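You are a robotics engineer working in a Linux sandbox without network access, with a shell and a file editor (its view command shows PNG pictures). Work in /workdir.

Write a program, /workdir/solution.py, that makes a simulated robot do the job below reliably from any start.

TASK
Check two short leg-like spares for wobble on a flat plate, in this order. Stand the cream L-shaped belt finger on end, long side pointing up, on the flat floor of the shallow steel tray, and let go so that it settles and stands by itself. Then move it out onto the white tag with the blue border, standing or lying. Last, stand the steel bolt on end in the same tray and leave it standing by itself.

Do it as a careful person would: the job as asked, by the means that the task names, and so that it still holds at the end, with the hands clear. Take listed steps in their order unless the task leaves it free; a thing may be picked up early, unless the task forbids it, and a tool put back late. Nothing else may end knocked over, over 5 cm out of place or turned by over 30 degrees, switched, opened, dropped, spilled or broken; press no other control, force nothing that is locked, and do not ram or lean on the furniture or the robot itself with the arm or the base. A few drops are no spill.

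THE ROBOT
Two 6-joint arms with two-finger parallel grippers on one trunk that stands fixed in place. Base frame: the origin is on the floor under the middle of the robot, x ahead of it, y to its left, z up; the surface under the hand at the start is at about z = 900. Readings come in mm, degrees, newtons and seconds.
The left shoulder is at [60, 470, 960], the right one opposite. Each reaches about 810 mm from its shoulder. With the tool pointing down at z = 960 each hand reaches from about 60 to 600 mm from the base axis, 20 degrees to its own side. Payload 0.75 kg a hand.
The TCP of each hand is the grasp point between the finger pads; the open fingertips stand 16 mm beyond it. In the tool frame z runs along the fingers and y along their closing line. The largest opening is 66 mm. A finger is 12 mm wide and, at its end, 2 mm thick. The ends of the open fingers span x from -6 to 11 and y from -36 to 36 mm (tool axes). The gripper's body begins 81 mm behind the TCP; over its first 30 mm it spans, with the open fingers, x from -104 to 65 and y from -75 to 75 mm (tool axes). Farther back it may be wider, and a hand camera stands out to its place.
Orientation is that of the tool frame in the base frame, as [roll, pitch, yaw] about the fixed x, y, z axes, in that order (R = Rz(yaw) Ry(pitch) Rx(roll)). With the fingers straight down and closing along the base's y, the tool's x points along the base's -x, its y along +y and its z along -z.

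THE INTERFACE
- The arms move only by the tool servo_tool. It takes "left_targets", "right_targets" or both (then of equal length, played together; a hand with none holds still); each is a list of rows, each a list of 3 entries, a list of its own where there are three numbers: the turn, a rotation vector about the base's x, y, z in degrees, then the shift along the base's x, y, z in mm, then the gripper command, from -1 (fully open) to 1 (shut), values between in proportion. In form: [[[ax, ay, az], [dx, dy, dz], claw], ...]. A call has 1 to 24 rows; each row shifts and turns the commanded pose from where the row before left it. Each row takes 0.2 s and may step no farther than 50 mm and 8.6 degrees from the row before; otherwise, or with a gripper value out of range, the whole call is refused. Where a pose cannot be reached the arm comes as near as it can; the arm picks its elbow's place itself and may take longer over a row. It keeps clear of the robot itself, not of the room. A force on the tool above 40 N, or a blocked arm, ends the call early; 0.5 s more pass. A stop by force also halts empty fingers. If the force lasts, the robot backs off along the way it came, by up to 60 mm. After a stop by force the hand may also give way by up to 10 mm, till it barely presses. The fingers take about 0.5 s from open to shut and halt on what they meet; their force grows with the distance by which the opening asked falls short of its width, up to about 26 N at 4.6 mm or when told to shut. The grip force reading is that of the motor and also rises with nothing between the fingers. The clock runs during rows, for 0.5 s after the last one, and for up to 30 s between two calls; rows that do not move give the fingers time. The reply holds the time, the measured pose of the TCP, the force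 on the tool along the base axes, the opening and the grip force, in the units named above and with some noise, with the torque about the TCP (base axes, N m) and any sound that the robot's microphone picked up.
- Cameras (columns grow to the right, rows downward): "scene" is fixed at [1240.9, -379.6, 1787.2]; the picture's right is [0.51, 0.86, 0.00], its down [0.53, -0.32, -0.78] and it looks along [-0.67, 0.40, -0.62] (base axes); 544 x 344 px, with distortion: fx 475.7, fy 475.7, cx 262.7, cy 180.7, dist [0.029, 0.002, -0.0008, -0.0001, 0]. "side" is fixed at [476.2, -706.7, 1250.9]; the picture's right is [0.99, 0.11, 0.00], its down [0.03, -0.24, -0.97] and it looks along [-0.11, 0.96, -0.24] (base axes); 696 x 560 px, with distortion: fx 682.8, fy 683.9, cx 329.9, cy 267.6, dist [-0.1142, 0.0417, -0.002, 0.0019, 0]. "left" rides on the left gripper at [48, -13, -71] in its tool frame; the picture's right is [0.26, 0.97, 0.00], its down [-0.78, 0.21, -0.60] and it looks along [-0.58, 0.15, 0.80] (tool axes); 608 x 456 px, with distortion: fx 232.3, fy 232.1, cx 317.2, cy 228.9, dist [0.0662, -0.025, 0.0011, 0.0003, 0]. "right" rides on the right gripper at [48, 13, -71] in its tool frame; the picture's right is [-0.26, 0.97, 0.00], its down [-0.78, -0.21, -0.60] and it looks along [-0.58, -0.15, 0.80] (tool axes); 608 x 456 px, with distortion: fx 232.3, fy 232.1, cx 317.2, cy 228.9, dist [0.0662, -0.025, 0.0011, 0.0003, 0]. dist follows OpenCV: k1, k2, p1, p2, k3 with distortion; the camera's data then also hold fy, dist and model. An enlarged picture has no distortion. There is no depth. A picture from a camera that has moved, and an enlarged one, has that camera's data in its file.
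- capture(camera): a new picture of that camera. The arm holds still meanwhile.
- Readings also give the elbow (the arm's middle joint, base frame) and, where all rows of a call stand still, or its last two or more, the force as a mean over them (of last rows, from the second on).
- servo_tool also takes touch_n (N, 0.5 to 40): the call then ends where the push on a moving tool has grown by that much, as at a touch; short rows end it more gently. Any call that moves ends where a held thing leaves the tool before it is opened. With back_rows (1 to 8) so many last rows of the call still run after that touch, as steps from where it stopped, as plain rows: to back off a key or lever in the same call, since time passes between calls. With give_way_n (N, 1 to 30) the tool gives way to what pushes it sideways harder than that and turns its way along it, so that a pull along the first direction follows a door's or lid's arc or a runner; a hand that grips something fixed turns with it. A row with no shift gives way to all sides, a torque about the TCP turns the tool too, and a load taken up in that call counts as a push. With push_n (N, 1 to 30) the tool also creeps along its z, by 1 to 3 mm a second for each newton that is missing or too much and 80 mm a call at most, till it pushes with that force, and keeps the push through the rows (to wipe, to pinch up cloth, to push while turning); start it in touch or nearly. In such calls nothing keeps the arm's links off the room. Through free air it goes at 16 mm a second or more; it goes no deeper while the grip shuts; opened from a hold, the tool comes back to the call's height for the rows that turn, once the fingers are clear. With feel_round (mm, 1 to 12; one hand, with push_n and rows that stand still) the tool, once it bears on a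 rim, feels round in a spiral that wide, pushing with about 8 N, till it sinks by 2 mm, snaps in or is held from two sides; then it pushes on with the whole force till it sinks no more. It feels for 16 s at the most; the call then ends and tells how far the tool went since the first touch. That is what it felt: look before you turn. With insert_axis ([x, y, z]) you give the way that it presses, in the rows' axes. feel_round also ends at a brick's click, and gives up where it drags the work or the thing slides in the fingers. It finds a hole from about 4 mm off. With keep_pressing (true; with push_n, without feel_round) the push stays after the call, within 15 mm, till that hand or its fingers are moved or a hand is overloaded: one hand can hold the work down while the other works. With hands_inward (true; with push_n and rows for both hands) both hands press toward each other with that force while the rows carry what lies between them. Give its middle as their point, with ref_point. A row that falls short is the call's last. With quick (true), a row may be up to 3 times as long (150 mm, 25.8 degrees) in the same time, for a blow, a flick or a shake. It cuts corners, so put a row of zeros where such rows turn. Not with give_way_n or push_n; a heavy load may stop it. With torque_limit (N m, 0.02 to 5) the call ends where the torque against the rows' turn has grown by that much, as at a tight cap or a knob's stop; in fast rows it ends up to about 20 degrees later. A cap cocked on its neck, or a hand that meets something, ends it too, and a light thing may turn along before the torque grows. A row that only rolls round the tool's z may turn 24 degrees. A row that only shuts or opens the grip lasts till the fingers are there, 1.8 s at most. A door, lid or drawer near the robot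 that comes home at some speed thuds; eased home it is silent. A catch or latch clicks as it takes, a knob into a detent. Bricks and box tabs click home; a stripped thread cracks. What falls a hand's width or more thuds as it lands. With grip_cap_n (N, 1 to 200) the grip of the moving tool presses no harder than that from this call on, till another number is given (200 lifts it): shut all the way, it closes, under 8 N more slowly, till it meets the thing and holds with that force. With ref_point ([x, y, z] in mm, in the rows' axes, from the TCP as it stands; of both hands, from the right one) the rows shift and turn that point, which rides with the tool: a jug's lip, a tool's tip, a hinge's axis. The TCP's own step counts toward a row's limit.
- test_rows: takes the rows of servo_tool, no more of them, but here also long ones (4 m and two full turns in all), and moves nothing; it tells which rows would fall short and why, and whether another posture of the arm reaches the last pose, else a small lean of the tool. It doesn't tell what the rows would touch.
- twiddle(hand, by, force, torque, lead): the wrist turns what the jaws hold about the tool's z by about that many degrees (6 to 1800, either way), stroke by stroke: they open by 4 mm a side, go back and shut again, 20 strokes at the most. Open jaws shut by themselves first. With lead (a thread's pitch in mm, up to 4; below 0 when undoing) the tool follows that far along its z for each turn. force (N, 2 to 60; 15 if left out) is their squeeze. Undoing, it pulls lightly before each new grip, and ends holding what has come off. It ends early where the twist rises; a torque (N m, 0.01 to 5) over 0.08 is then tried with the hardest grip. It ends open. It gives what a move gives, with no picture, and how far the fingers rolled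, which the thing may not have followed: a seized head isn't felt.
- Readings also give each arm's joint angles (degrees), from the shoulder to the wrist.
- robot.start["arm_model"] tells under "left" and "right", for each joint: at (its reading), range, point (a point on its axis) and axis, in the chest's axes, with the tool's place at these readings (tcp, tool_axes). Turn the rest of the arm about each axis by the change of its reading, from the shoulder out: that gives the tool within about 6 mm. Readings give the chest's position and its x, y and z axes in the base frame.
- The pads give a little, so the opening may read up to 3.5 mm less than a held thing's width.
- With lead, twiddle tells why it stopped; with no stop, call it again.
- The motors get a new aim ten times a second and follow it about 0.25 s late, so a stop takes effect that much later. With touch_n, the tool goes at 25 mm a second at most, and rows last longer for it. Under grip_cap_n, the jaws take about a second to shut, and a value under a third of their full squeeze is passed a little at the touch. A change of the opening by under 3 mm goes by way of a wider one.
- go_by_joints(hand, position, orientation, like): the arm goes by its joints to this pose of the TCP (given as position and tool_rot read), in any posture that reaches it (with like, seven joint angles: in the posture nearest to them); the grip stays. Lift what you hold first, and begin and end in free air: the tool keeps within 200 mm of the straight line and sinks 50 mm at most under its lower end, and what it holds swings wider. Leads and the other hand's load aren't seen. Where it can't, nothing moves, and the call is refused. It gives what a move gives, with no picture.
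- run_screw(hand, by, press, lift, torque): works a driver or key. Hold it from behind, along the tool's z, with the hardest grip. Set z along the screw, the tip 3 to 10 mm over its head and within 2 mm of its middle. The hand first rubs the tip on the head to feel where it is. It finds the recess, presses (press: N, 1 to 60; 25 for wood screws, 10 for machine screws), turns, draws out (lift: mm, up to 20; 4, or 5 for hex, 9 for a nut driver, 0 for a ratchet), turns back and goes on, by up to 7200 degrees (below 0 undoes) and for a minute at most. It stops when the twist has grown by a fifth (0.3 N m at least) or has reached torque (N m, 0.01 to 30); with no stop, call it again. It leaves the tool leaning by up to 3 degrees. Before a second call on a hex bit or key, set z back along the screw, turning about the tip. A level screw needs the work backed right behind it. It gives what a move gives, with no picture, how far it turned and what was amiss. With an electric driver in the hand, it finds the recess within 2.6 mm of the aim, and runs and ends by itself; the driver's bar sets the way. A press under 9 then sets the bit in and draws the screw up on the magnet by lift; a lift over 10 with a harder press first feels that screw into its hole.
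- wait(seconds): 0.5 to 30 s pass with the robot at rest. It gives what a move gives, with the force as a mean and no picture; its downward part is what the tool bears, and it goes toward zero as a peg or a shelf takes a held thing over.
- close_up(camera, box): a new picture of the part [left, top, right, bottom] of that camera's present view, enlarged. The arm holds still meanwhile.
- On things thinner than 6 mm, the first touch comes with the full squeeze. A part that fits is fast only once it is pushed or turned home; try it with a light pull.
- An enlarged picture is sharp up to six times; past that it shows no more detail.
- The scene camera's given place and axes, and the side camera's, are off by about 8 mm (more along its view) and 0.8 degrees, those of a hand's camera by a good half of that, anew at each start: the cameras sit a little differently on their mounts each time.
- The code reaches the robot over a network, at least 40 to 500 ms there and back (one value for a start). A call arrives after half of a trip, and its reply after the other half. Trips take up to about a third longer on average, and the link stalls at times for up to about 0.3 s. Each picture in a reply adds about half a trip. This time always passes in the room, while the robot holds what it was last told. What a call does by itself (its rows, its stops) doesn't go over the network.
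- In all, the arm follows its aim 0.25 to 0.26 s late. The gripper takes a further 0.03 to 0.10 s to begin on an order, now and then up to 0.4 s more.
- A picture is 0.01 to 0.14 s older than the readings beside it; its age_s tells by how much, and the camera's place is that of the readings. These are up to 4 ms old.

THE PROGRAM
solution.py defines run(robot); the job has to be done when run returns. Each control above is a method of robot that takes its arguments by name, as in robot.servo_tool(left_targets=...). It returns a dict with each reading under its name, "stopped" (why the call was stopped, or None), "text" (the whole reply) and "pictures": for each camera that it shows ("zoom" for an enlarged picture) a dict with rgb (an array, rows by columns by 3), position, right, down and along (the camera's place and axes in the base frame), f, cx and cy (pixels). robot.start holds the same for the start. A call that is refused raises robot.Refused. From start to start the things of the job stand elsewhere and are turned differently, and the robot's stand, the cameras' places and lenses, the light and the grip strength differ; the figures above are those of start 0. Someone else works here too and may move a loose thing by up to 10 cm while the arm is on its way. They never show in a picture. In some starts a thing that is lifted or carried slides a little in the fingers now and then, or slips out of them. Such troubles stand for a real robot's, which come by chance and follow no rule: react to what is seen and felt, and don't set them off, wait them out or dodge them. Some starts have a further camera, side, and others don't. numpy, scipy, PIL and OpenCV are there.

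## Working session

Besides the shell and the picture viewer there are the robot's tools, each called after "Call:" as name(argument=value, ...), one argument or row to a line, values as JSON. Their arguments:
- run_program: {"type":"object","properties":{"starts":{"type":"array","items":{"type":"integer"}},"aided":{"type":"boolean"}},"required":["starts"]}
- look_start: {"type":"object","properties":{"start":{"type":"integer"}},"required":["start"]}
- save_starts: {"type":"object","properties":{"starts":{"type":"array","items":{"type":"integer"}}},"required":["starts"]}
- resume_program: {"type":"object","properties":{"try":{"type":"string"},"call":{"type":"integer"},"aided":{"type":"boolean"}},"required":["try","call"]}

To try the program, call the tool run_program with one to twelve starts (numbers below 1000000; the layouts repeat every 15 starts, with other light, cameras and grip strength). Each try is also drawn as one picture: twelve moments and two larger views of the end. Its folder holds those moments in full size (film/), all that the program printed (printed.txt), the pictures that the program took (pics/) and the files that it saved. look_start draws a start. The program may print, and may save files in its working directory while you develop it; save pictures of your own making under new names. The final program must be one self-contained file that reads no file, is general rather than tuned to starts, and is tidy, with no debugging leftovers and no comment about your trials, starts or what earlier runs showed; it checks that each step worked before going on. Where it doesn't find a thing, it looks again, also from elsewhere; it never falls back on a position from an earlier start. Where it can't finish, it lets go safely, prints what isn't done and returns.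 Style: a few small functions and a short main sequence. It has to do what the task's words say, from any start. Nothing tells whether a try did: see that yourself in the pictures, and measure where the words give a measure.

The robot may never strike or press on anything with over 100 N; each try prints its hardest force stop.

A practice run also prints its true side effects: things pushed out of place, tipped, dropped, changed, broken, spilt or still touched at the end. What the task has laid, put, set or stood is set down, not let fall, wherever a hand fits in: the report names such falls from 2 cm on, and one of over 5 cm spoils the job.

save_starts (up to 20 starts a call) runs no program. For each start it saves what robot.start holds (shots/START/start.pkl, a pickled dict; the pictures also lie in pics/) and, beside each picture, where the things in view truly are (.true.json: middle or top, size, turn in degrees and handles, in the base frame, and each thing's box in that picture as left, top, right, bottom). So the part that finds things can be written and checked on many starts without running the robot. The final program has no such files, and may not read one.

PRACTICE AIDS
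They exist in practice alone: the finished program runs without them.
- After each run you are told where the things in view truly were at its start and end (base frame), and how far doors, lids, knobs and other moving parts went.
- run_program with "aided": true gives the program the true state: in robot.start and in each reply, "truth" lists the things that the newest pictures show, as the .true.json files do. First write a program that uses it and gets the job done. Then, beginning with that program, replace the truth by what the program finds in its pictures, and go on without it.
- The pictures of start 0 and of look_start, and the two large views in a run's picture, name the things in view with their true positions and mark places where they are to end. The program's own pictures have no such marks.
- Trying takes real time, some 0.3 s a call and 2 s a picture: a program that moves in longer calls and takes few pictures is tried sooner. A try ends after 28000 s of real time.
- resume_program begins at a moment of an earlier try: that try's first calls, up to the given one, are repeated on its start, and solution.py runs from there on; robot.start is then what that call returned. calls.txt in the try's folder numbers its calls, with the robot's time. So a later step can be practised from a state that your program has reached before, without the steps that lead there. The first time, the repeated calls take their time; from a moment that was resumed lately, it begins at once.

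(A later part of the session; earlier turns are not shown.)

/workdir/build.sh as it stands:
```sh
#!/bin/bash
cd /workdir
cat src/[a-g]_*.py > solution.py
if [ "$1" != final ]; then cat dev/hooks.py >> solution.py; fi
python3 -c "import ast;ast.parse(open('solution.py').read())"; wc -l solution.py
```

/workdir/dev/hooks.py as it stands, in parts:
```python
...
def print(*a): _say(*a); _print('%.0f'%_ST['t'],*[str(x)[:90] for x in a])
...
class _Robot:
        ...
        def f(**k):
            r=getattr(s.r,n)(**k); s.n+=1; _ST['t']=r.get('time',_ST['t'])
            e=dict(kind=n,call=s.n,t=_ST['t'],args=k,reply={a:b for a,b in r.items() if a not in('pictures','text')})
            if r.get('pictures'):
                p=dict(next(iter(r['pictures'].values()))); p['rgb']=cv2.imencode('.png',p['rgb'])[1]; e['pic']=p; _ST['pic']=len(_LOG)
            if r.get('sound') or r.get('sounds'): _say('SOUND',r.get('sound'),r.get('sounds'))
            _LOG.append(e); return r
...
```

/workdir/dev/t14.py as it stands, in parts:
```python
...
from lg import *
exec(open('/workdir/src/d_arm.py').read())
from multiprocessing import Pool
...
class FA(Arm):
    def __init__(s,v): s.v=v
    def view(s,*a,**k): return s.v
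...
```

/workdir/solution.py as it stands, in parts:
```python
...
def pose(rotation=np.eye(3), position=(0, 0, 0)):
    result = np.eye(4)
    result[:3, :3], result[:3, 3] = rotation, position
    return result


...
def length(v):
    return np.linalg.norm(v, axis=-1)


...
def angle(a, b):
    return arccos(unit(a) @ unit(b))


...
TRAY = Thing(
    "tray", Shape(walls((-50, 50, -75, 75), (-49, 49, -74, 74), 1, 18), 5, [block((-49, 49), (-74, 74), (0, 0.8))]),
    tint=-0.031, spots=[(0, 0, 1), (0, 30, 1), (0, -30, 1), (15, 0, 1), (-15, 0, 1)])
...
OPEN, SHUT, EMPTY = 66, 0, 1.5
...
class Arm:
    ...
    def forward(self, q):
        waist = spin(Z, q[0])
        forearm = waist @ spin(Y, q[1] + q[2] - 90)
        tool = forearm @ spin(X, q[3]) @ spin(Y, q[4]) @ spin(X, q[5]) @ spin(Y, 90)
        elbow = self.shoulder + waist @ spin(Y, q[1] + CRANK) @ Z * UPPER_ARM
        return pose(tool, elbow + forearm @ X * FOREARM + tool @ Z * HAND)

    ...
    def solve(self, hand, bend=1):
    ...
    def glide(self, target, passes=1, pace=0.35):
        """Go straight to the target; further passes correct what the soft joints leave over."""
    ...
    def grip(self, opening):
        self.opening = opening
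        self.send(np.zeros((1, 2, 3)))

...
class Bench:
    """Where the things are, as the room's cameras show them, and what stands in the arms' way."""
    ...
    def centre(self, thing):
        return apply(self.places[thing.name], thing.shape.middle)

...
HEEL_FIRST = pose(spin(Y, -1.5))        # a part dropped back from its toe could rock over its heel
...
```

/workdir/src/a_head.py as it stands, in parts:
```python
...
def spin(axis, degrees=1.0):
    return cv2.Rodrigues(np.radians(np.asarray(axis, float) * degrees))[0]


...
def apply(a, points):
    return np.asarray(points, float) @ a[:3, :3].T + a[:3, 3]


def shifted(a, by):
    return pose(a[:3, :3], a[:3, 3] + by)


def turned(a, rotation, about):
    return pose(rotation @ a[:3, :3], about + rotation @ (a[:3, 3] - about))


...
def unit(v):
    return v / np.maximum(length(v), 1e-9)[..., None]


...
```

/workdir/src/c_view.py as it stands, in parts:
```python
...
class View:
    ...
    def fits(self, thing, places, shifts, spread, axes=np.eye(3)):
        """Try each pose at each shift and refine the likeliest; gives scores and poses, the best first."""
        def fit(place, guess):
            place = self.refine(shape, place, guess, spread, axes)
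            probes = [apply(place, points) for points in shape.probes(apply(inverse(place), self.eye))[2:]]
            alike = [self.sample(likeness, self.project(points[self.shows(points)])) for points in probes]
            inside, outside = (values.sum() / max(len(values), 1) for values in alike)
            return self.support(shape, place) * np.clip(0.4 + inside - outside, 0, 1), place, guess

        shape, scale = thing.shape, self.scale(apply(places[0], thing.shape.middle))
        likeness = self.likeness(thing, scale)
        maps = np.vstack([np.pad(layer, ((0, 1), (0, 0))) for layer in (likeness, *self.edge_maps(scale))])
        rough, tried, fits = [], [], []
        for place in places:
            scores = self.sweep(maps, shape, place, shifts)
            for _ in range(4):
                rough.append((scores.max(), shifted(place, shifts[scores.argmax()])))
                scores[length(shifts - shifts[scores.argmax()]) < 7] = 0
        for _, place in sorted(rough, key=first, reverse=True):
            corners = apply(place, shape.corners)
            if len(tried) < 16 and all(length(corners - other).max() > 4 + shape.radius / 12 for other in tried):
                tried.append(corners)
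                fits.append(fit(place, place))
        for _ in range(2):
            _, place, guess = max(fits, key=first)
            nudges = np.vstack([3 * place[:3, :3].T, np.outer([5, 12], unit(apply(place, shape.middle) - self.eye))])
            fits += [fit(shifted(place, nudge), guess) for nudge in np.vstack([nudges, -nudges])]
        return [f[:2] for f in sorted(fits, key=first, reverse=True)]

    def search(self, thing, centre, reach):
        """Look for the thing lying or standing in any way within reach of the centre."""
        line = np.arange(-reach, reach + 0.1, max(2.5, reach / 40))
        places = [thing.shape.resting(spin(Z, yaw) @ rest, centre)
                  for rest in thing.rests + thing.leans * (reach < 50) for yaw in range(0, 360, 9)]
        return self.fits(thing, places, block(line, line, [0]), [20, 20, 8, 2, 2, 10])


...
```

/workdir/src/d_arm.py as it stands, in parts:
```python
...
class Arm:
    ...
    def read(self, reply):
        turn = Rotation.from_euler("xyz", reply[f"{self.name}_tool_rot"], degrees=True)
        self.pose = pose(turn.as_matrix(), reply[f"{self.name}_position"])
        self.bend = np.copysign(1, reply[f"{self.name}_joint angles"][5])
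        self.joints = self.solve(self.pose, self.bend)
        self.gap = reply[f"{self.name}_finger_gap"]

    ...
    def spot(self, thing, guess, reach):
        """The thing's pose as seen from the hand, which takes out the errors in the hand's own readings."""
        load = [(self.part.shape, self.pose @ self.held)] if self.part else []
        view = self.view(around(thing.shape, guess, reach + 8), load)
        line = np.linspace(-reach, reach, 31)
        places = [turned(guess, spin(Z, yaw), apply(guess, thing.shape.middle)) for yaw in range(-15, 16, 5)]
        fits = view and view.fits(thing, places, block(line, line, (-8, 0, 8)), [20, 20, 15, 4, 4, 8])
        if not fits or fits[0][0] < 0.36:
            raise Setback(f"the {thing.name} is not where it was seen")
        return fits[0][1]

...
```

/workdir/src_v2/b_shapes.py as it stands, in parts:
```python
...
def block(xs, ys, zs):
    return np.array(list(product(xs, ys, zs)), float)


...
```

View /workdir/m.png

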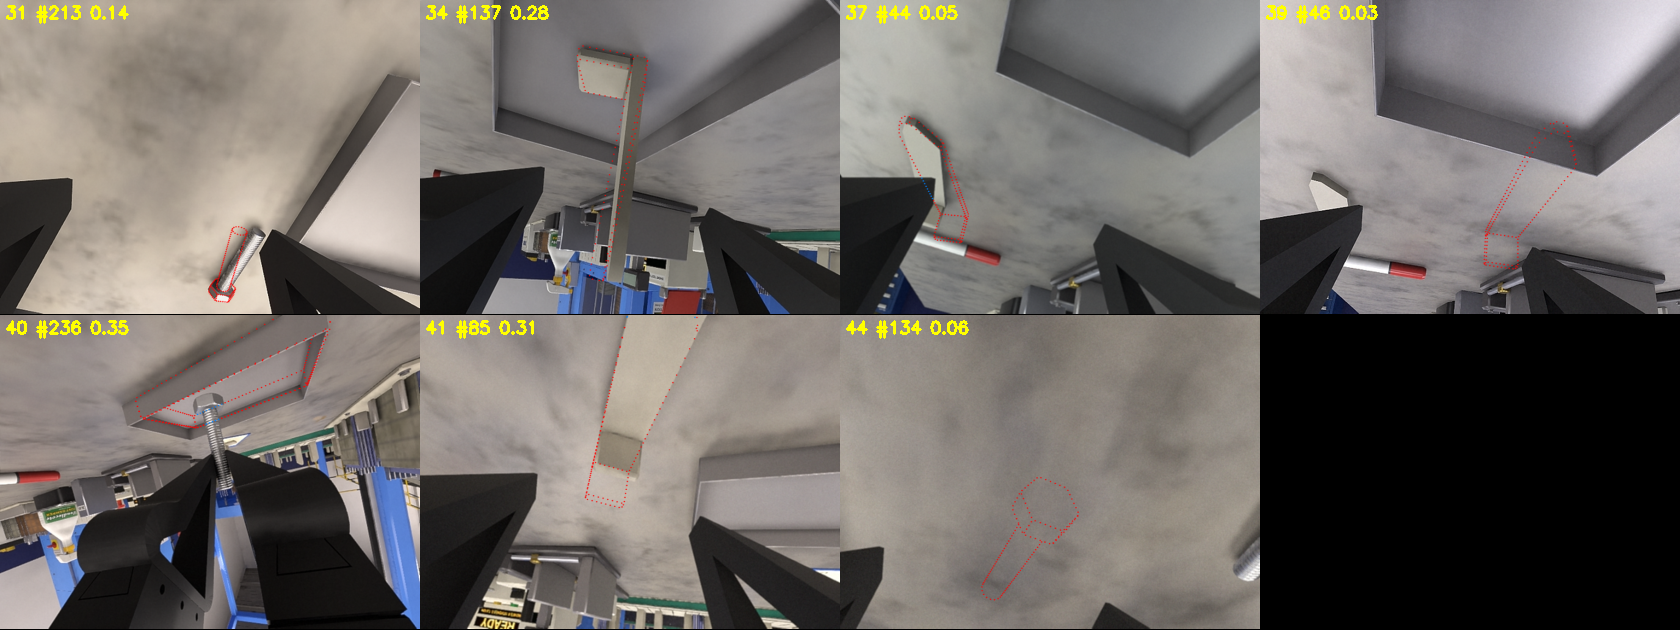

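```bash
cd /workdir; sed -i 's/^N=6/N=int(__import__("os").environ.get("N",3))/' dev/t14.py; OMP_NUM_THREADS=1 timeout 280 python3 dev/t14.py '013_start34' '013_start40' '013_start35' '013_start43' 2>&1 | tail -20; python3 - <<'EOF'
s=open('src/c_view.py').read()
a=s.index("        for _ in range(2):\n            _, place, guess"); b=s.index("        return [f[:2] for f")
s=s[:a]+'''        for _ in range(2):
            _, place, guess = max(fits, key=first)
            middle = apply(place, shape.middle)
            nudges = np.vstack([3 * place[:3, :3].T, np.outer([5, 12], unit(middle - self.eye))])
            fits += [fit(shifted(place, nudge), guess) for nudge in np.vstack([nudges, -nudges])]
            fits += [fit(turned(place, spin(axis, by), middle), guess)
                     for axis, play in zip(axes.T, spread[3:]) for by in (-4, 4) if play > 2]
'''+s[b:]
open('src/c_view.py','w').write(s)
s=open('src/d_arm.py').read().replace("block(line, line, (-8, 0, 8))","block(line, line, range(-14, 15, 7))"); open('src/d_arm.py','w').write(s)
EOF
echo; OMP_NUM_THREADS=1 timeout 290 python3 dev/t14.py '013_start34' '013_start40' '013_start35' '013_start43' 2>&1 | tail -20
```

```text
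    return list(map(*args))
  File "/workdir/dev/t14.py", line 20, in job
    try: FA(v).spot(th,g,reach)
         ~~~~~~~~~~^^^^^^^^^^^^
  File "<string>", line 128, in spot
AttributeError: 'FA' object has no attribute 'part'
"""

The above exception was the direct cause of the following exception:

Traceback (most recent call last):
  File "/workdir/dev/t14.py", line 29, in <module>
    R=Pool(2).map(job,jobs); bad=0; tot=0; st={}
AttributeError: 'FA' object has no attribute 'part'

    return list(map(*args))
  File "/workdir/dev/t14.py", line 20, in job
    try: FA(v).spot(th,g,reach)
         ~~~~~~~~~~^^^^^^^^^^^^
  File "<string>", line 128, in spot
AttributeError: 'FA' object has no attribute 'part'
"""

The above exception was the direct cause of the following exception:

Traceback (most recent call last):
  File "/workdir/dev/t14.py", line 29, in <module>
    R=Pool(2).map(job,jobs); bad=0; tot=0; st={}
AttributeError: 'FA' object has no attribute 'part'
```

```bash
cd /workdir; sed -i 's/def __init__(s,v): s.v=v/def __init__(s,v): s.v=v; s.part=None/' dev/t14.py; OMP_NUM_THREADS=1 timeout 560 python3 dev/t14.py '013_start34' '013_start40' '013_start35' '013_start43' '012_start3' '013_start44' 2>&1 | tail -24
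```

```text
('belt finger', 45) 16 bad 0.00 median 0.70 min 0.42  1.63s
('belt finger', 12) 15 bad 0.00 median 0.72 min 0.63  1.64s
('tray', 50) 13 bad 0.00 median 0.71 min 0.54  2.33s
('tag', 50) 9 bad 0.00 median 0.73 min 0.66  1.88s
('bolt', 45) 17 bad 0.00 median 0.59 min 0.49  1.63s
('bolt', 12) 15 bad 0.00 median 0.65 min 0.49  1.77s
```

```bash
cd /workdir; ./build.sh
```

```text
998 solution.py
```

Call:
run_program(
  starts=[50,51,57,48,53,16,45,47,59,65],
)

```text
start 50: the program ran to its end; ended at 389 s after 150 calls; force stops 0; side effects: none; picture: runs/014_start50/film.png
truly, at the start (base frame, mm): spare belt finger middle [412.0, -281.0, 915.0], turned 0.0 degrees; weighing tray inside top [440.0, -150.0, 901.0], turned 0.0 degrees; batch tag middle [543.0, -106.0, 901.0], turned -85.0 degrees; bolt middle [420.0, 0.0, 909.0], turned 0.0 degrees; weighing tray middle [440.0, -150.0, 909.0], turned 0.0 degrees; marker pen middle [380.0, -480.0, 909.0], turned 0.0 degrees; plate group middle [625.0, 80.0, 983.0], turned 0.0 degrees; gauge jaw middle [610.0, -444.0, 952.0], slid to 0.0 (shut 27.0, open 0.0); plate group middle [625.0, 155.0, 983.0], turned 0.0 degrees; plate group middle [625.0, 230.0, 983.0], turned 0.0 degrees; torn plate group middle [625.0, 305.0, 983.0], turned 0.0 degrees
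truly, at the end (base frame, mm): spare belt finger middle [546.0, -125.0, 950.0], turned -60.0 degrees; weighing tray inside top [440.0, -150.0, 901.0], turned 0.0 degrees; batch tag middle [543.0, -106.0, 901.0], turned -85.0 degrees; bolt middle [440.0, -153.0, 929.0], turned -165.0 degrees; marker pen middle [380.0, -480.0, 909.0], turned 0.0 degrees; rubber stamp middle [542.0, 580.0, 939.0], turned 90.0 degrees; setting block middle [570.0, -605.0, 950.0], turned 0.0 degrees
truly, parts that move: gauge jaw slides from 27 (shut) to 0 (open) mm: 0 at the start, 0 to 0 on the way, 0 at the end; top bench drawer slides from 0 (shut) to 380 (open) mm: 0 at the start, 0 to 0 on the way, 0 at the end; middle bench drawer slides from 0 (shut) to 380 (open) mm: 0 at the start, 0 to 0 on the way, 0 at the end
377 Done.

start 51: the program ran to its end; ended at 438 s after 166 calls; force stops 0; side effects: none; picture: runs/014_start51/film.png
truly, at the start (base frame, mm): spare belt finger middle [412.0, -281.0, 915.0], turned 0.0 degrees; weighing tray inside top [440.0, -150.0, 901.0], turned 0.0 degrees; batch tag middle [619.0, -160.0, 901.0], turned -55.0 degrees; bolt middle [420.0, 0.0, 909.0], turned 0.0 degrees; weighing tray middle [440.0, -150.0, 909.0], turned 0.0 degrees; rubber stamp middle [542.0, 580.0, 939.0], turned 90.0 degrees; marker pen middle [380.0, -480.0, 909.0], turned 0.0 degrees; torn plate group middle [625.0, 305.0, 983.0], turned 0.0 degrees; plate group middle [625.0, 230.0, 983.0], turned 0.0 degrees; ink pad middle [645.0, 570.0, 908.0], turned 90.0 degrees; gauge jaw middle [610.0, -444.0, 952.0], slid to 0.0 (shut 27.0, open 0.0)
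truly, at the end (base frame, mm): spare belt finger middle [623.0, -161.0, 950.0], turned -70.0 degrees; weighing tray inside top [440.0, -150.0, 901.0], turned 0.0 degrees; batch tag middle [619.0, -160.0, 901.0], turned -55.0 degrees; bolt middle [444.0, -148.0, 929.0], turned -174.0 degrees; marker pen middle [380.0, -480.0, 909.0], turned 0.0 degrees; rubber stamp middle [542.0, 580.0, 939.0], turned 90.0 degrees; setting block middle [570.0, -605.0, 950.0], turned 0.0 degrees
truly, parts that move: gauge jaw slides from 27 (shut) to 0 (open) mm: 0 at the start, 0 to 0 on the way, 0 at the end; test button slides from 0 (shut) to 4 (open) mm: -0 at the start, -0 to -0 on the way, -0 at the end; tester power switch turns from 0 (shut) to 60 (open) degrees: 0 at the start, 0 to 0 on the way, 0 at the end; top bench drawer slides from 0 (shut) to 380 (open) mm: 0 at the start, 0 to 0 on the way, 0 at the end; middle bench drawer slides from 0 (shut) to 380 (open) mm: 0 at the start, 0 to 0 on the way, 0 at the end
323 Setback: the bolt is not where it was seen.
425 Done.

start 57: the program ran to its end; ended at 397 s after 153 calls; force stops 0; side effects: none; picture: runs/014_start57/film.png
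truly, at the start (base frame, mm): spare belt finger middle [412.0, -231.0, 915.0], turned 0.0 degrees; weighing tray inside top [440.0, -100.0, 901.0], turned 0.0 degrees; batch tag middle [580.0, -58.0, 901.0], turned -145.0 degrees; bolt middle [420.0, 50.0, 909.0], turned 0.0 degrees; weighing tray middle [440.0, -100.0, 909.0], turned 0.0 degrees; marker pen middle [380.0, -430.0, 909.0], turned 0.0 degrees; plate group middle [625.0, 130.0, 983.0], turned 0.0 degrees; plate group middle [625.0, 205.0, 983.0], turned 0.0 degrees; gauge jaw middle [610.0, -394.0, 952.0], slid to 0.0 (shut 27.0, open 0.0); plate group middle [625.0, 280.0, 983.0], turned 0.0 degrees
truly, at the end (base frame, mm): spare belt finger middle [579.0, -56.0, 950.0], turned -50.0 degrees; weighing tray inside top [440.0, -100.0, 901.0], turned 0.0 degrees; batch tag middle [580.0, -58.0, 901.0], turned -145.0 degrees; bolt middle [439.0, -105.0, 929.0], turned -174.0 degrees; marker pen middle [380.0, -430.0, 909.0], turned 0.0 degrees; setting block middle [570.0, -555.0, 950.0], turned 0.0 degrees
truly, parts that move: gauge jaw slides from 27 (shut) to 0 (open) mm: 0 at the start, 0 to 0 on the way, 0 at the end; test button slides from 0 (shut) to 4 (open) mm: -0 at the start, -0 to -0 on the way, -0 at the end; tester power switch turns from 0 (shut) to 60 (open) degrees: 0 at the start, 0 to 0 on the way, 0 at the end; top bench drawer slides from 0 (shut) to 380 (open) mm: 0 at the start, 0 to 0 on the way, 0 at the end; middle bench drawer slides from 0 (shut) to 380 (open) mm: 0 at the start, 0 to 0 on the way, 0 at the end
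385 Done.

start 48: the program ran to its end; ended at 464 s after 181 calls; force stops 0; side effects: none; picture: runs/014_start48/film.png
truly, at the start (base frame, mm): spare belt finger middle [462.0, -231.0, 915.0], turned 0.0 degrees; weighing tray inside top [490.0, -100.0, 901.0], turned 0.0 degrees; batch tag middle [635.0, -190.0, 901.0], turned -59.0 degrees; bolt middle [470.0, 50.0, 909.0], turned 0.0 degrees; marker pen middle [430.0, -430.0, 909.0], turned 0.0 degrees; weighing tray middle [490.0, -100.0, 909.0], turned 0.0 degrees; gauge jaw middle [660.0, -394.0, 952.0], slid to 0.0 (shut 27.0, open 0.0); plate group middle [675.0, 130.0, 983.0], turned 0.0 degrees; plate group middle [675.0, 205.0, 983.0], turned 0.0 degrees; setting block middle [620.0, -555.0, 950.0], turned 0.0 degrees
truly, at the end (base frame, mm): spare belt finger middle [637.0, -191.0, 950.0], turned -80.0 degrees; weighing tray inside top [490.0, -100.0, 901.0], turned 0.0 degrees; batch tag middle [635.0, -190.0, 901.0], turned -59.0 degrees; bolt middle [494.0, -103.0, 929.0], turned -174.0 degrees; marker pen middle [430.0, -430.0, 909.0], turned 0.0 degrees
truly, parts that move: gauge jaw slides from 27 (shut) to 0 (open) mm: 0 at the start, 0 to 0 on the way, 0 at the end; test button slides from 0 (shut) to 4 (open) mm: -0 at the start, -0 to -0 on the way, -0 at the end; tester power switch turns from 0 (shut) to 60 (open) degrees: 0 at the start, 0 to 0 on the way, 0 at the end; front test probe slides from 0 (shut) to 3 (open) mm: -0 at the start, -0 to -0 on the way, -0 at the end; probe arm turns from 0 (shut) to 100 (open) degrees: 100 at the start, 100 to 100 on the way, 100 at the end; top bench drawer slides from 0 (shut) to 380 (open) mm: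 0 at the start, 0 to 0 on the way, 0 at the end; middle bench drawer slides from 0 (shut) to 380 (open) mm: 0 at the start, 0 to 0 on the way, 0 at the end
453 Done.

start 53: the program ran to its end; ended at 398 s after 151 calls; force stops 0; side effects: none; picture: runs/014_start53/film.png
truly, at the start (base frame, mm): spare belt finger middle [462.0, -281.0, 915.0], turned 0.0 degrees; weighing tray inside top [490.0, -150.0, 901.0], turned 0.0 degrees; batch tag middle [671.0, -178.0, 901.0], turned 171.0 degrees; bolt middle [470.0, 0.0, 909.0], turned 0.0 degrees; weighing tray middle [490.0, -150.0, 909.0], turned 0.0 degrees; marker pen middle [430.0, -480.0, 909.0], turned 0.0 degrees; gauge jaw middle [660.0, -444.0, 952.0], slid to 0.0 (shut 27.0, open 0.0); plate group middle [675.0, 80.0, 983.0], turned 0.0 degrees; plate group middle [675.0, 155.0, 983.0], turned 0.0 degrees; plate group middle [675.0, 230.0, 983.0], turned 0.0 degrees
truly, at the end (base frame, mm): spare belt finger middle [678.0, -180.0, 950.0], turned -69.0 degrees; weighing tray inside top [490.0, -150.0, 901.0], turned 0.0 degrees; batch tag middle [671.0, -178.0, 901.0], turned 171.0 degrees; bolt middle [490.0, -152.0, 929.0], turned -173.0 degrees; marker pen middle [430.0, -480.0, 909.0], turned 0.0 degrees
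truly, parts that move: gauge jaw slides from 27 (shut) to 0 (open) mm: 0 at the start, 0 to 0 on the way, 0 at the end; test button slides from 0 (shut) to 4 (open) mm: -0 at the start, -0 to -0 on the way, -0 at the end; top bench drawer slides from 0 (shut) to 380 (open) mm: 0 at the start, 0 to 0 on the way, 0 at the end; middle bench drawer slides from 0 (shut) to 380 (open) mm: 0 at the start, 0 to 0 on the way, 0 at the end
386 Done.

start 16: the program ran to its end; ended at 489 s after 168 calls; force stops 0; side effects: none; picture: runs/014_start16/film.png
truly, at the start (base frame, mm): spare belt finger middle [412.0, -31.0, 915.0], turned 0.0 degrees; weighing tray inside top [440.0, 100.0, 901.0], turned 0.0 degrees; batch tag middle [610.0, 180.0, 901.0], turned -148.0 degrees; bolt middle [420.0, 250.0, 909.0], turned 0.0 degrees; weighing tray middle [440.0, 100.0, 909.0], turned 0.0 degrees; marker pen middle [380.0, -230.0, 909.0], turned 0.0 degrees; plate group middle [625.0, 330.0, 983.0], turned 0.0 degrees; plate group middle [625.0, 405.0, 983.0], turned 0.0 degrees; plate group middle [625.0, 480.0, 983.0], turned 0.0 degrees; gauge jaw middle [610.0, -194.0, 952.0], slid to 0.0 (shut 27.0, open 0.0); torn plate group middle [625.0, 555.0, 983.0], turned 0.0 degrees; top bench drawer middle [461.0, 540.0, 753.0], slid to 0.0 (shut 0.0, open 380.0)
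truly, at the end (base frame, mm): spare belt finger middle [608.0, 175.0, 950.0], turned -91.0 degrees; weighing tray inside top [440.0, 100.0, 901.0], turned 0.0 degrees; batch tag middle [610.0, 180.0, 901.0], turned -148.0 degrees; bolt middle [439.0, 95.0, 929.0], turned -164.0 degrees; bench scale tare button middle [552.0, -601.0, 956.0], slid to -0.0 (shut 0.0, open 2.0); marker pen middle [380.0, -230.0, 909.0], turned 0.0 degrees
truly, parts that move: gauge jaw slides from 27 (shut) to 0 (open) mm: 0 at the start, 0 to 0 on the way, 0 at the end; top bench drawer slides from 0 (shut) to 380 (open) mm: 0 at the start, 0 to 0 on the way, 0 at the end; tester power switch turns from 0 (shut) to 60 (open) degrees: 0 at the start, 0 to 0 on the way, 0 at the end; middle bench drawer slides from 0 (shut) to 380 (open) mm: 0 at the start, 0 to 0 on the way, 0 at the end; bench scale tare button slides from 0 (shut) to 2 (open) mm: -0 at the start, -0 to -0 on the way, -0 at the end
279 Setback: the bolt has slipped out of the hand.
475 Done.

start 45: the program ran to its end; ended at 406 s after 153 calls; force stops 0; side effects: none; picture: runs/014_start45/film.png
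truly, at the start (base frame, mm): spare belt finger middle [412.0, -31.0, 915.0], turned 0.0 degrees; weighing tray inside top [440.0, 100.0, 901.0], turned 0.0 degrees; batch tag middle [674.0, 196.0, 901.0], turned 49.0 degrees; bolt middle [420.0, 250.0, 909.0], turned 0.0 degrees; weighing tray middle [440.0, 100.0, 909.0], turned 0.0 degrees; marker pen middle [380.0, -230.0, 909.0], turned 0.0 degrees; plate group middle [625.0, 330.0, 983.0], turned 0.0 degrees; plate group middle [625.0, 405.0, 983.0], turned 0.0 degrees; gauge jaw middle [610.0, -194.0, 952.0], slid to 0.0 (shut 27.0, open 0.0); plate group middle [625.0, 480.0, 983.0], turned 0.0 degrees; setting block middle [570.0, -355.0, 950.0], turned 0.0 degrees; torn plate group middle [625.0, 555.0, 983.0], turned 0.0 degrees
truly, at the end (base frame, mm): spare belt finger middle [677.0, 197.0, 950.0], turned -101.0 degrees; weighing tray inside top [440.0, 100.0, 901.0], turned 0.0 degrees; batch tag middle [674.0, 196.0, 901.0], turned 49.0 degrees; bolt middle [439.0, 97.0, 929.0], turned -155.0 degrees; bench scale tare button middle [552.0, -601.0, 956.0], slid to -0.0 (shut 0.0, open 2.0); marker pen middle [380.0, -230.0, 909.0], turned 0.0 degrees
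truly, parts that move: gauge jaw slides from 27 (shut) to 0 (open) mm: 0 at the start, 0 to 0 on the way, 0 at the end; test button slides from 0 (shut) to 4 (open) mm: -0 at the start, -0 to -0 on the way, -0 at the end; tester power switch turns from 0 (shut) to 60 (open) degrees: 0 at the start, 0 to 0 on the way, 0 at the end; top bench drawer slides from 0 (shut) to 380 (open) mm: 0 at the start, 0 to 0 on the way, 0 at the end; middle bench drawer slides from 0 (shut) to 380 (open) mm: 0 at the start, 0 to 0 on the way, 0 at the end; bench scale tare button slides from 0 (shut) to 2 (open) mm: -0 at the start, -0 to -0 on the way, -0 at the end
394 Done.

start 47: the program ran to its end; ended at 431 s after 152 calls; force stops 0; side effects: none; picture: runs/014_start47/film.png
truly, at the start (base frame, mm): spare belt finger middle [412.0, -231.0, 915.0], turned 0.0 degrees; weighing tray inside top [440.0, -100.0, 901.0], turned 0.0 degrees; batch tag middle [652.0, -144.0, 901.0], turned 42.0 degrees; bolt middle [420.0, 50.0, 909.0], turned 0.0 degrees; weighing tray middle [440.0, -100.0, 909.0], turned 0.0 degrees; marker pen middle [380.0, -430.0, 909.0], turned 0.0 degrees; plate group middle [625.0, 130.0, 983.0], turned 0.0 degrees; plate group middle [625.0, 205.0, 983.0], turned 0.0 degrees; gauge jaw middle [610.0, -394.0, 952.0], slid to 0.0 (shut 27.0, open 0.0); plate group middle [625.0, 280.0, 983.0], turned 0.0 degrees
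truly, at the end (base frame, mm): spare belt finger middle [652.0, -142.0, 950.0], turned -78.0 degrees; weighing tray inside top [440.0, -100.0, 901.0], turned 0.0 degrees; batch tag middle [652.0, -144.0, 901.0], turned 42.0 degrees; bolt middle [441.0, -96.0, 929.0], turned -173.0 degrees; marker pen middle [380.0, -430.0, 909.0], turned 0.0 degrees; setting block middle [570.0, -555.0, 950.0], turned 0.0 degrees; rubber stamp middle [542.0, 630.0, 939.0], turned 90.0 degrees
truly, parts that move: gauge jaw slides from 27 (shut) to 0 (open) mm: 0 at the start, 0 to 0 on the way, 0 at the end; test button slides from 0 (shut) to 4 (open) mm: -0 at the start, -0 to -0 on the way, -0 at the end; tester power switch turns from 0 (shut) to 60 (open) degrees: 0 at the start, 0 to 0 on the way, 0 at the end; bench scale tare button slides from 0 (shut) to 2 (open) mm: -0 at the start, -0 to -0 on the way, -0 at the end; top bench drawer slides from 0 (shut) to 380 (open) mm: 0 at the start, 0 to 0 on the way, 0 at the end; middle bench drawer slides from 0 (shut) to 380 (open) mm: 0 at the start, 0 to 0 on the way, 0 at the end; front test probe slides from 0 (shut) to 3 (open) mm: -0 at the start, -0 to -0 on the way, -0 at the end
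419 Done.

start 59: the program ran to its end; ended at 481 s after 171 calls; force stops 0; side effects: none; picture: runs/014_start59/film.png
truly, at the start (base frame, mm): spare belt finger middle [412.0, -231.0, 915.0], turned 0.0 degrees; weighing tray inside top [440.0, -100.0, 901.0], turned 0.0 degrees; batch tag middle [597.0, -75.0, 901.0], turned -87.0 degrees; bolt middle [420.0, 50.0, 909.0], turned 0.0 degrees; marker pen middle [380.0, -430.0, 909.0], turned 0.0 degrees; weighing tray middle [440.0, -100.0, 909.0], turned 0.0 degrees; gauge jaw middle [610.0, -394.0, 952.0], slid to 0.0 (shut 27.0, open 0.0); plate group middle [625.0, 130.0, 983.0], turned 0.0 degrees; plate group middle [625.0, 205.0, 983.0], turned 0.0 degrees; setting block middle [570.0, -555.0, 950.0], turned 0.0 degrees; plate group middle [625.0, 280.0, 983.0], turned 0.0 degrees
truly, at the end (base frame, mm): spare belt finger middle [597.0, -95.0, 950.0], turned -59.0 degrees; weighing tray inside top [440.0, -100.0, 901.0], turned 0.0 degrees; batch tag middle [597.0, -75.0, 901.0], turned -87.0 degrees; bolt middle [442.0, -98.0, 929.0], turned -174.0 degrees; marker pen middle [380.0, -430.0, 909.0], turned 0.0 degrees; rubber stamp middle [542.0, 630.0, 939.0], turned 90.0 degrees; setting block middle [570.0, -555.0, 950.0], turned 0.0 degrees
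truly, parts that move: gauge jaw slides from 27 (shut) to 0 (open) mm: 0 at the start, 0 to 0 on the way, 0 at the end; test button slides from 0 (shut) to 4 (open) mm: -0 at the start, -0 to -0 on the way, -0 at the end; tester power switch turns from 0 (shut) to 60 (open) degrees: 0 at the start, 0 to 0 on the way, 0 at the end; top bench drawer slides from 0 (shut) to 380 (open) mm: 0 at the start, 0 to 0 on the way, 0 at the end; middle bench drawer slides from 0 (shut) to 380 (open) mm: 0 at the start, 0 to 0 on the way, 0 at the end; probe arm turns from 0 (shut) to 100 (open) degrees: 100 at the start, 100 to 100 on the way, 100 at the end
342 Setback: the bolt is not where it was seen.
468 Done.

start 65: the program ran to its end; ended at 394 s after 152 calls; force stops 0; side effects: none; picture: runs/014_start65/film.png
truly, at the start (base frame, mm): spare belt finger middle [412.0, -281.0, 915.0], turned 0.0 degrees; weighing tray inside top [440.0, -150.0, 901.0], turned 0.0 degrees; batch tag middle [543.0, -106.0, 901.0], turned -85.0 degrees; bolt middle [420.0, 0.0, 909.0], turned 0.0 degrees; marker pen middle [380.0, -480.0, 909.0], turned 0.0 degrees; weighing tray middle [440.0, -150.0, 909.0], turned 0.0 degrees; gauge jaw middle [610.0, -444.0, 952.0], slid to 0.0 (shut 27.0, open 0.0); plate group middle [625.0, 80.0, 983.0], turned 0.0 degrees; plate group middle [625.0, 155.0, 983.0], turned 0.0 degrees; setting block middle [570.0, -605.0, 950.0], turned 0.0 degrees; plate group middle [625.0, 230.0, 983.0], turned 0.0 degrees; test button middle [720.0, -550.0, 950.0], slid to -0.0 (shut 0.0, open 4.0); torn plate group middle [625.0, 305.0, 983.0], turned 0.0 degrees
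truly, at the end (base frame, mm): spare belt finger middle [539.0, -109.0, 950.0], turned -60.0 degrees; weighing tray inside top [440.0, -150.0, 901.0], turned 0.0 degrees; batch tag middle [543.0, -106.0, 901.0], turned -85.0 degrees; bolt middle [438.0, -156.0, 929.0], turned 175.0 degrees; marker pen middle [380.0, -480.0, 909.0], turned 0.0 degrees; setting block middle [570.0, -605.0, 950.0], turned 0.0 degrees
truly, parts that move: gauge jaw slides from 27 (shut) to 0 (open) mm: 0 at the start, 0 to 0 on the way, 0 at the end; test button slides from 0 (shut) to 4 (open) mm: -0 at the start, -0 to -0 on the way, -0 at the end; tester power switch turns from 0 (shut) to 60 (open) degrees: 0 at the start, 0 to 0 on the way, 0 at the end; top bench drawer slides from 0 (shut) to 380 (open) mm: 0 at the start, 0 to 0 on the way, 0 at the end; middle bench drawer slides from 0 (shut) to 380 (open) mm: 0 at the start, 0 to 0 on the way, 0 at the end; front test probe slides from 0 (shut) to 3 (open) mm: -0 at the start, -0 to -0 on the way, -0 at the end
384 Done.
```

View /workdir/runs/014_start48/film.png

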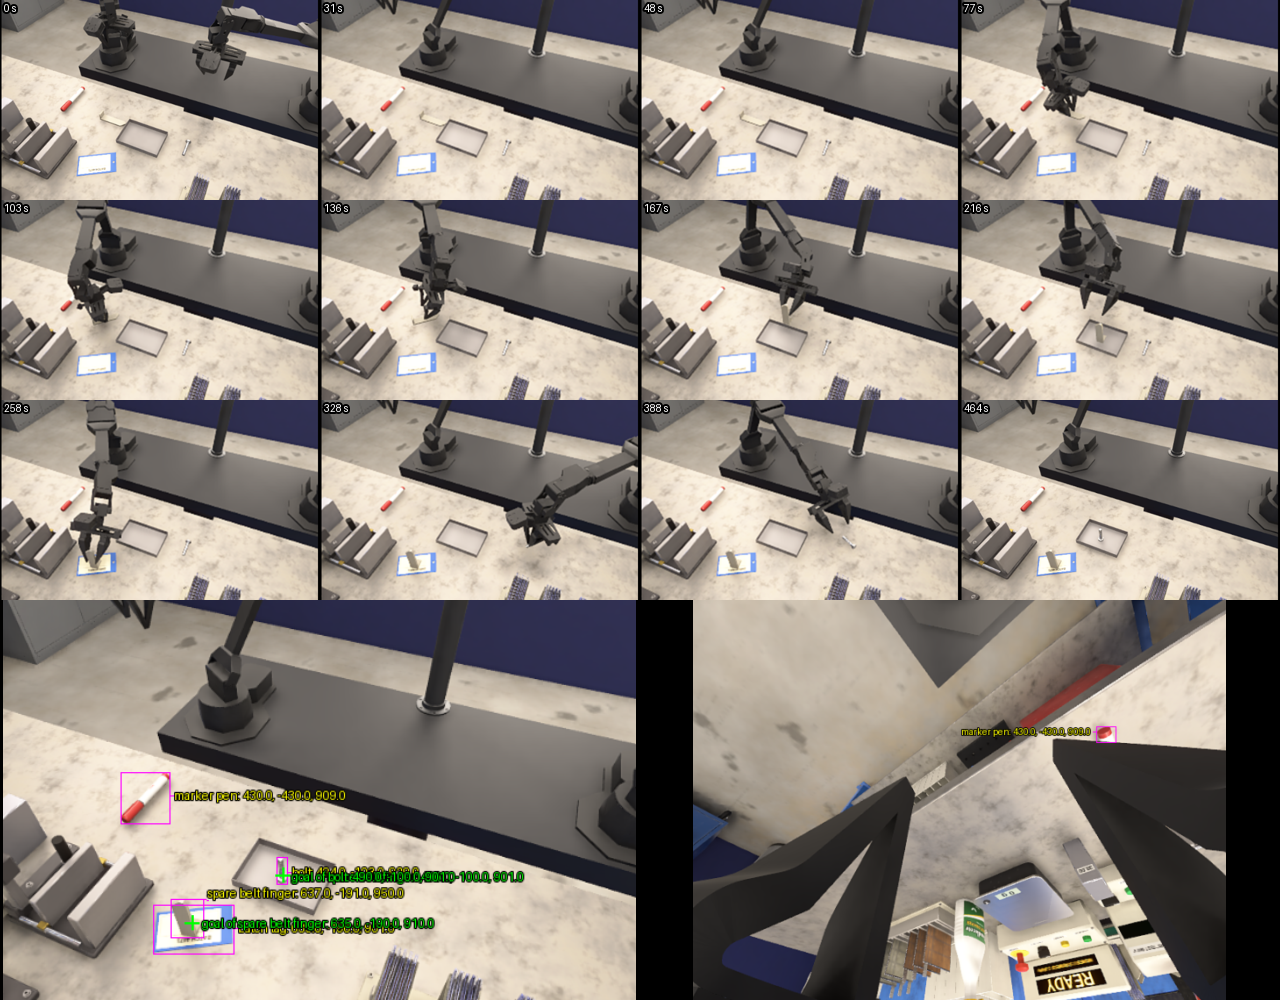

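```bash
cd /workdir; cat > dev/sum.py <<'EOF'
import sys,glob,re
import numpy as np
for a in sys.argv[1:]:
  for d in sorted(glob.glob('/workdir/runs/'+a)):
    out=d.split('start')[-1]+':'; sc={}; last=None; cpu=0
    for l in open(d+'/trace.txt'):
        if m:=re.search(r'([\d.]+)s$',l.strip()): cpu+=float(m[1])
        if m:=re.search(r'fit #(\d+) (.+) reach (\d+) ([\d.]+)',l): last=float(m[4]); lastn=m[2]
        if lastn=='jaws' if last else 0: sc.setdefault('jaws',[]).append(last)
        if m:=re.search(r'PICK (belt finger|bolt) (\w)\w+ pitch (\S+)',l): out+=' %s%s%s'%(m[1][:2],m[2].upper(),m[3])
        elif m:=re.search(r'GOAL (\w+).*cost (\S+)',l): out+='%s%s'%('>' if m[1]=='True' else '~',m[2].split('.')[0])
        elif m:=re.search(r'FOUND (belt finger|bolt|tray|tag) \[\s*(\S+)\s+(\S+)\s+(\S+?)\s*\]',l):
            up=float(m[4])>920; sc.setdefault(m[1][:3]+('^' if up else ''),[]).append(last)
        elif m:=re.search(r'spot (belt finger|bolt|tray|tag)',l): sc.setdefault('h'+m[1][:3],[]).append(last)
        elif 'Setback' in l or 'MISSING' in l: out+='!'
    print(out,'|',' '.join('%s%s'%(k,('%.2f'%min(v))[1:]) for k,v in sorted(sc.items())),'cpu %.0f'%cpu)
EOF
python3 dev/sum.py '014*'; grep -h "FOUND belt" runs/014_start48/trace.txt | cut -c1-120
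```

```text
16: beL-54>1 beL48>0 boL105! boL105~0 boL60>0 | bel.68 bel^.44 bol.67 bol^.62 hbel.59 hbol.50 htag.78 htra.71 jaws.99 tag.66 tra.79 cpu 167
45: beL-54>10 beL54>1 boL-90~0 boL60>0 | bel.75 bel^.54 bol.67 bol^.42 hbel.58 hbol.55 htag.76 htra.68 jaws.99 tag.64 tra.75 cpu 157
47: beR66>0 beR60>0 boL120~1 boR60>0 | bel.62 bel^.43 bol.52 bol^.52 hbel.65 hbol.58 htag.76 htra.72 jaws.99 tag.80 tra.76 cpu 147
48: beR105~0 beR66>0 beR48>0 boL135~0 boR-48>0 | bel.62 bel^.61 bol.61 bol^.50 hbel.58 hbol.52 htag.72 htra.63 jaws.99 tag.73 tra.84 cpu 175
50: beR66>0 beR36>1 boL135~1 boR66>1 | bel.67 bel^.49 bol.53 bol^.47 hbel.69 hbol.58 htag.76 htra.74 jaws.99 tag.74 tra.72 cpu 146
51: beR66>0 beR48>0 boL135~5 boR66! boR60>0 | bel.53 bel^.50 bol.58 bol^.55 hbel.63 hbol.55 htag.74 htra.62 jaws.99 tag.72 tra.77 cpu 164
53: beR66>0 beR54>1 boL135~0 boR66>0 | bel.60 bel^.68 bol.60 bol^.47 hbel.66 hbol.50 htag.77 htra.65 jaws.99 tag.75 tra.77 cpu 163
57: beR66>0 beR48>1 boL120~0 boR60>0 | bel.76 bel^.53 bol.67 bol^.50 hbel.59 hbol.63 htag.77 htra.72 jaws.97 tag.76 tra.82 cpu 151
59: beR66>0 beR48>0 boL120~0 boR60! boR60>0 | bel.74 bel^.57 bol.51 bol^.55 hbel.53 hbol.56 htag.70 htra.50 jaws.99 tag.68 tra.76 cpu 170
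65: beR66>0 beR36>0 boL135~2 boR60>0 | bel.63 bel^.63 bol.57 bol^.56 hbel.60 hbol.57 htag.74 htra.57 jaws.99 tag.73 tra.85 cpu 150
[ 14.3] FOUND belt finger [ 466.2 -224.9  916.7] [ 467.2 -274.4  903.5] z[-0.02  1.   -0.04] x[0.01 0.04 1.  ]
[ 14.3] FOUND belt finger [ 466.2 -224.8  916.7] [ 467.1 -274.3  903.5] z[-0.02  1.   -0.04] x[0.02 0.04 1.  ]
[115.6] FOUND belt finger [ 466.1 -259.7  915.1] [ 499.4 -295.6  900.2] z[-0.68  0.73 -0.  ] x[0.   0.01 1.  ]
[198.4] FOUND belt finger [ 492.8 -104.   949.4] [ 508.7 -103.4  900.6] z[-0.02 -0.01  1.  ] x[-1.   -0.01 -0.02]
[198.4] FOUND belt finger [ 492.9 -104.   949.4] [ 508.8 -103.3  900.7] z[-0.02 -0.01  1.  ] x[-1.   -0.01 -0.02]
[268.6] FOUND belt finger [ 638.2 -194.4  949.3] [ 653.7 -191.5  900.6] z[-0.02 -0.01  1.  ] x[-0.99 -0.17 -0.02]
[452.8] FOUND belt finger [ 638.1 -195.5  949.3] [ 653.6 -192.4  900.6] z[-0.02 -0.01  1.  ] x[-0.98 -0.17 -0.02]
```

```bash
cd /workdir; cp -r src src_v3; cat > dev/stress.py <<'EOF'

# ======== development faults, chosen by layout
_run2=run
def run(robot):
    global HEEL_FIRST
    seed=int(abs(robot.start['left_position'][0])*10); rng=np.random.default_rng(seed); mode=MODES[seed%len(MODES)] if isinstance(MODES,list) else MODES
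    print('MODE',mode); done=set()
    if mode in('hand','side'):
        _s=Bench.search
        def search(b,viewer,*a,**k):
            if isinstance(viewer,partial) and b.front is not None and (mode=='hand' or viewer.args[0]=='scene'): return False
            return _s(b,viewer,*a,**k)
        Bench.search=search
    if mode=='topple':
        _l=let_go
        def lg(arm):
            key=arm.part.name
            if key not in done and angle((arm.pose@arm.held)[:3,2],Z)<8:
                done.add(key); foot=(arm.pose@arm.held)[:3,3]; hand=shifted(turned(arm.pose,spin(arm.pose[:3,1],28*np.sign(arm.pose[2,0]-1e-3)*-1),foot),10*Z); print('TOPPLE'); arm.glide(hand)
            _l(arm)
        globals()['let_go']=lg
    if mode=='drop':
        _t=Bench.travel
        def travel(b,arm,target):
            if arm.part and arm.part.name not in done and length(b.centre(TRAY)[:2]-target[:2,3])<110:
                done.add(arm.part.name); s=rng.uniform(.35,.9); q=arm.joints+(arm.solve(target)-arm.joints)*s; T=arm.forward(q); T[2,3]=max(T[2,3],985); _t(b,arm,T); print('DROP at %.2f'%s); arm.grip(50); arm.grip(SHUT)
            _t(b,arm,target)
        Bench.travel=travel
    _run2(robot)
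EOF
./build.sh; echo "MODES=['topple','drop']" >> solution.py; cat dev/stress.py >> solution.py
```

```text
998 solution.py
```

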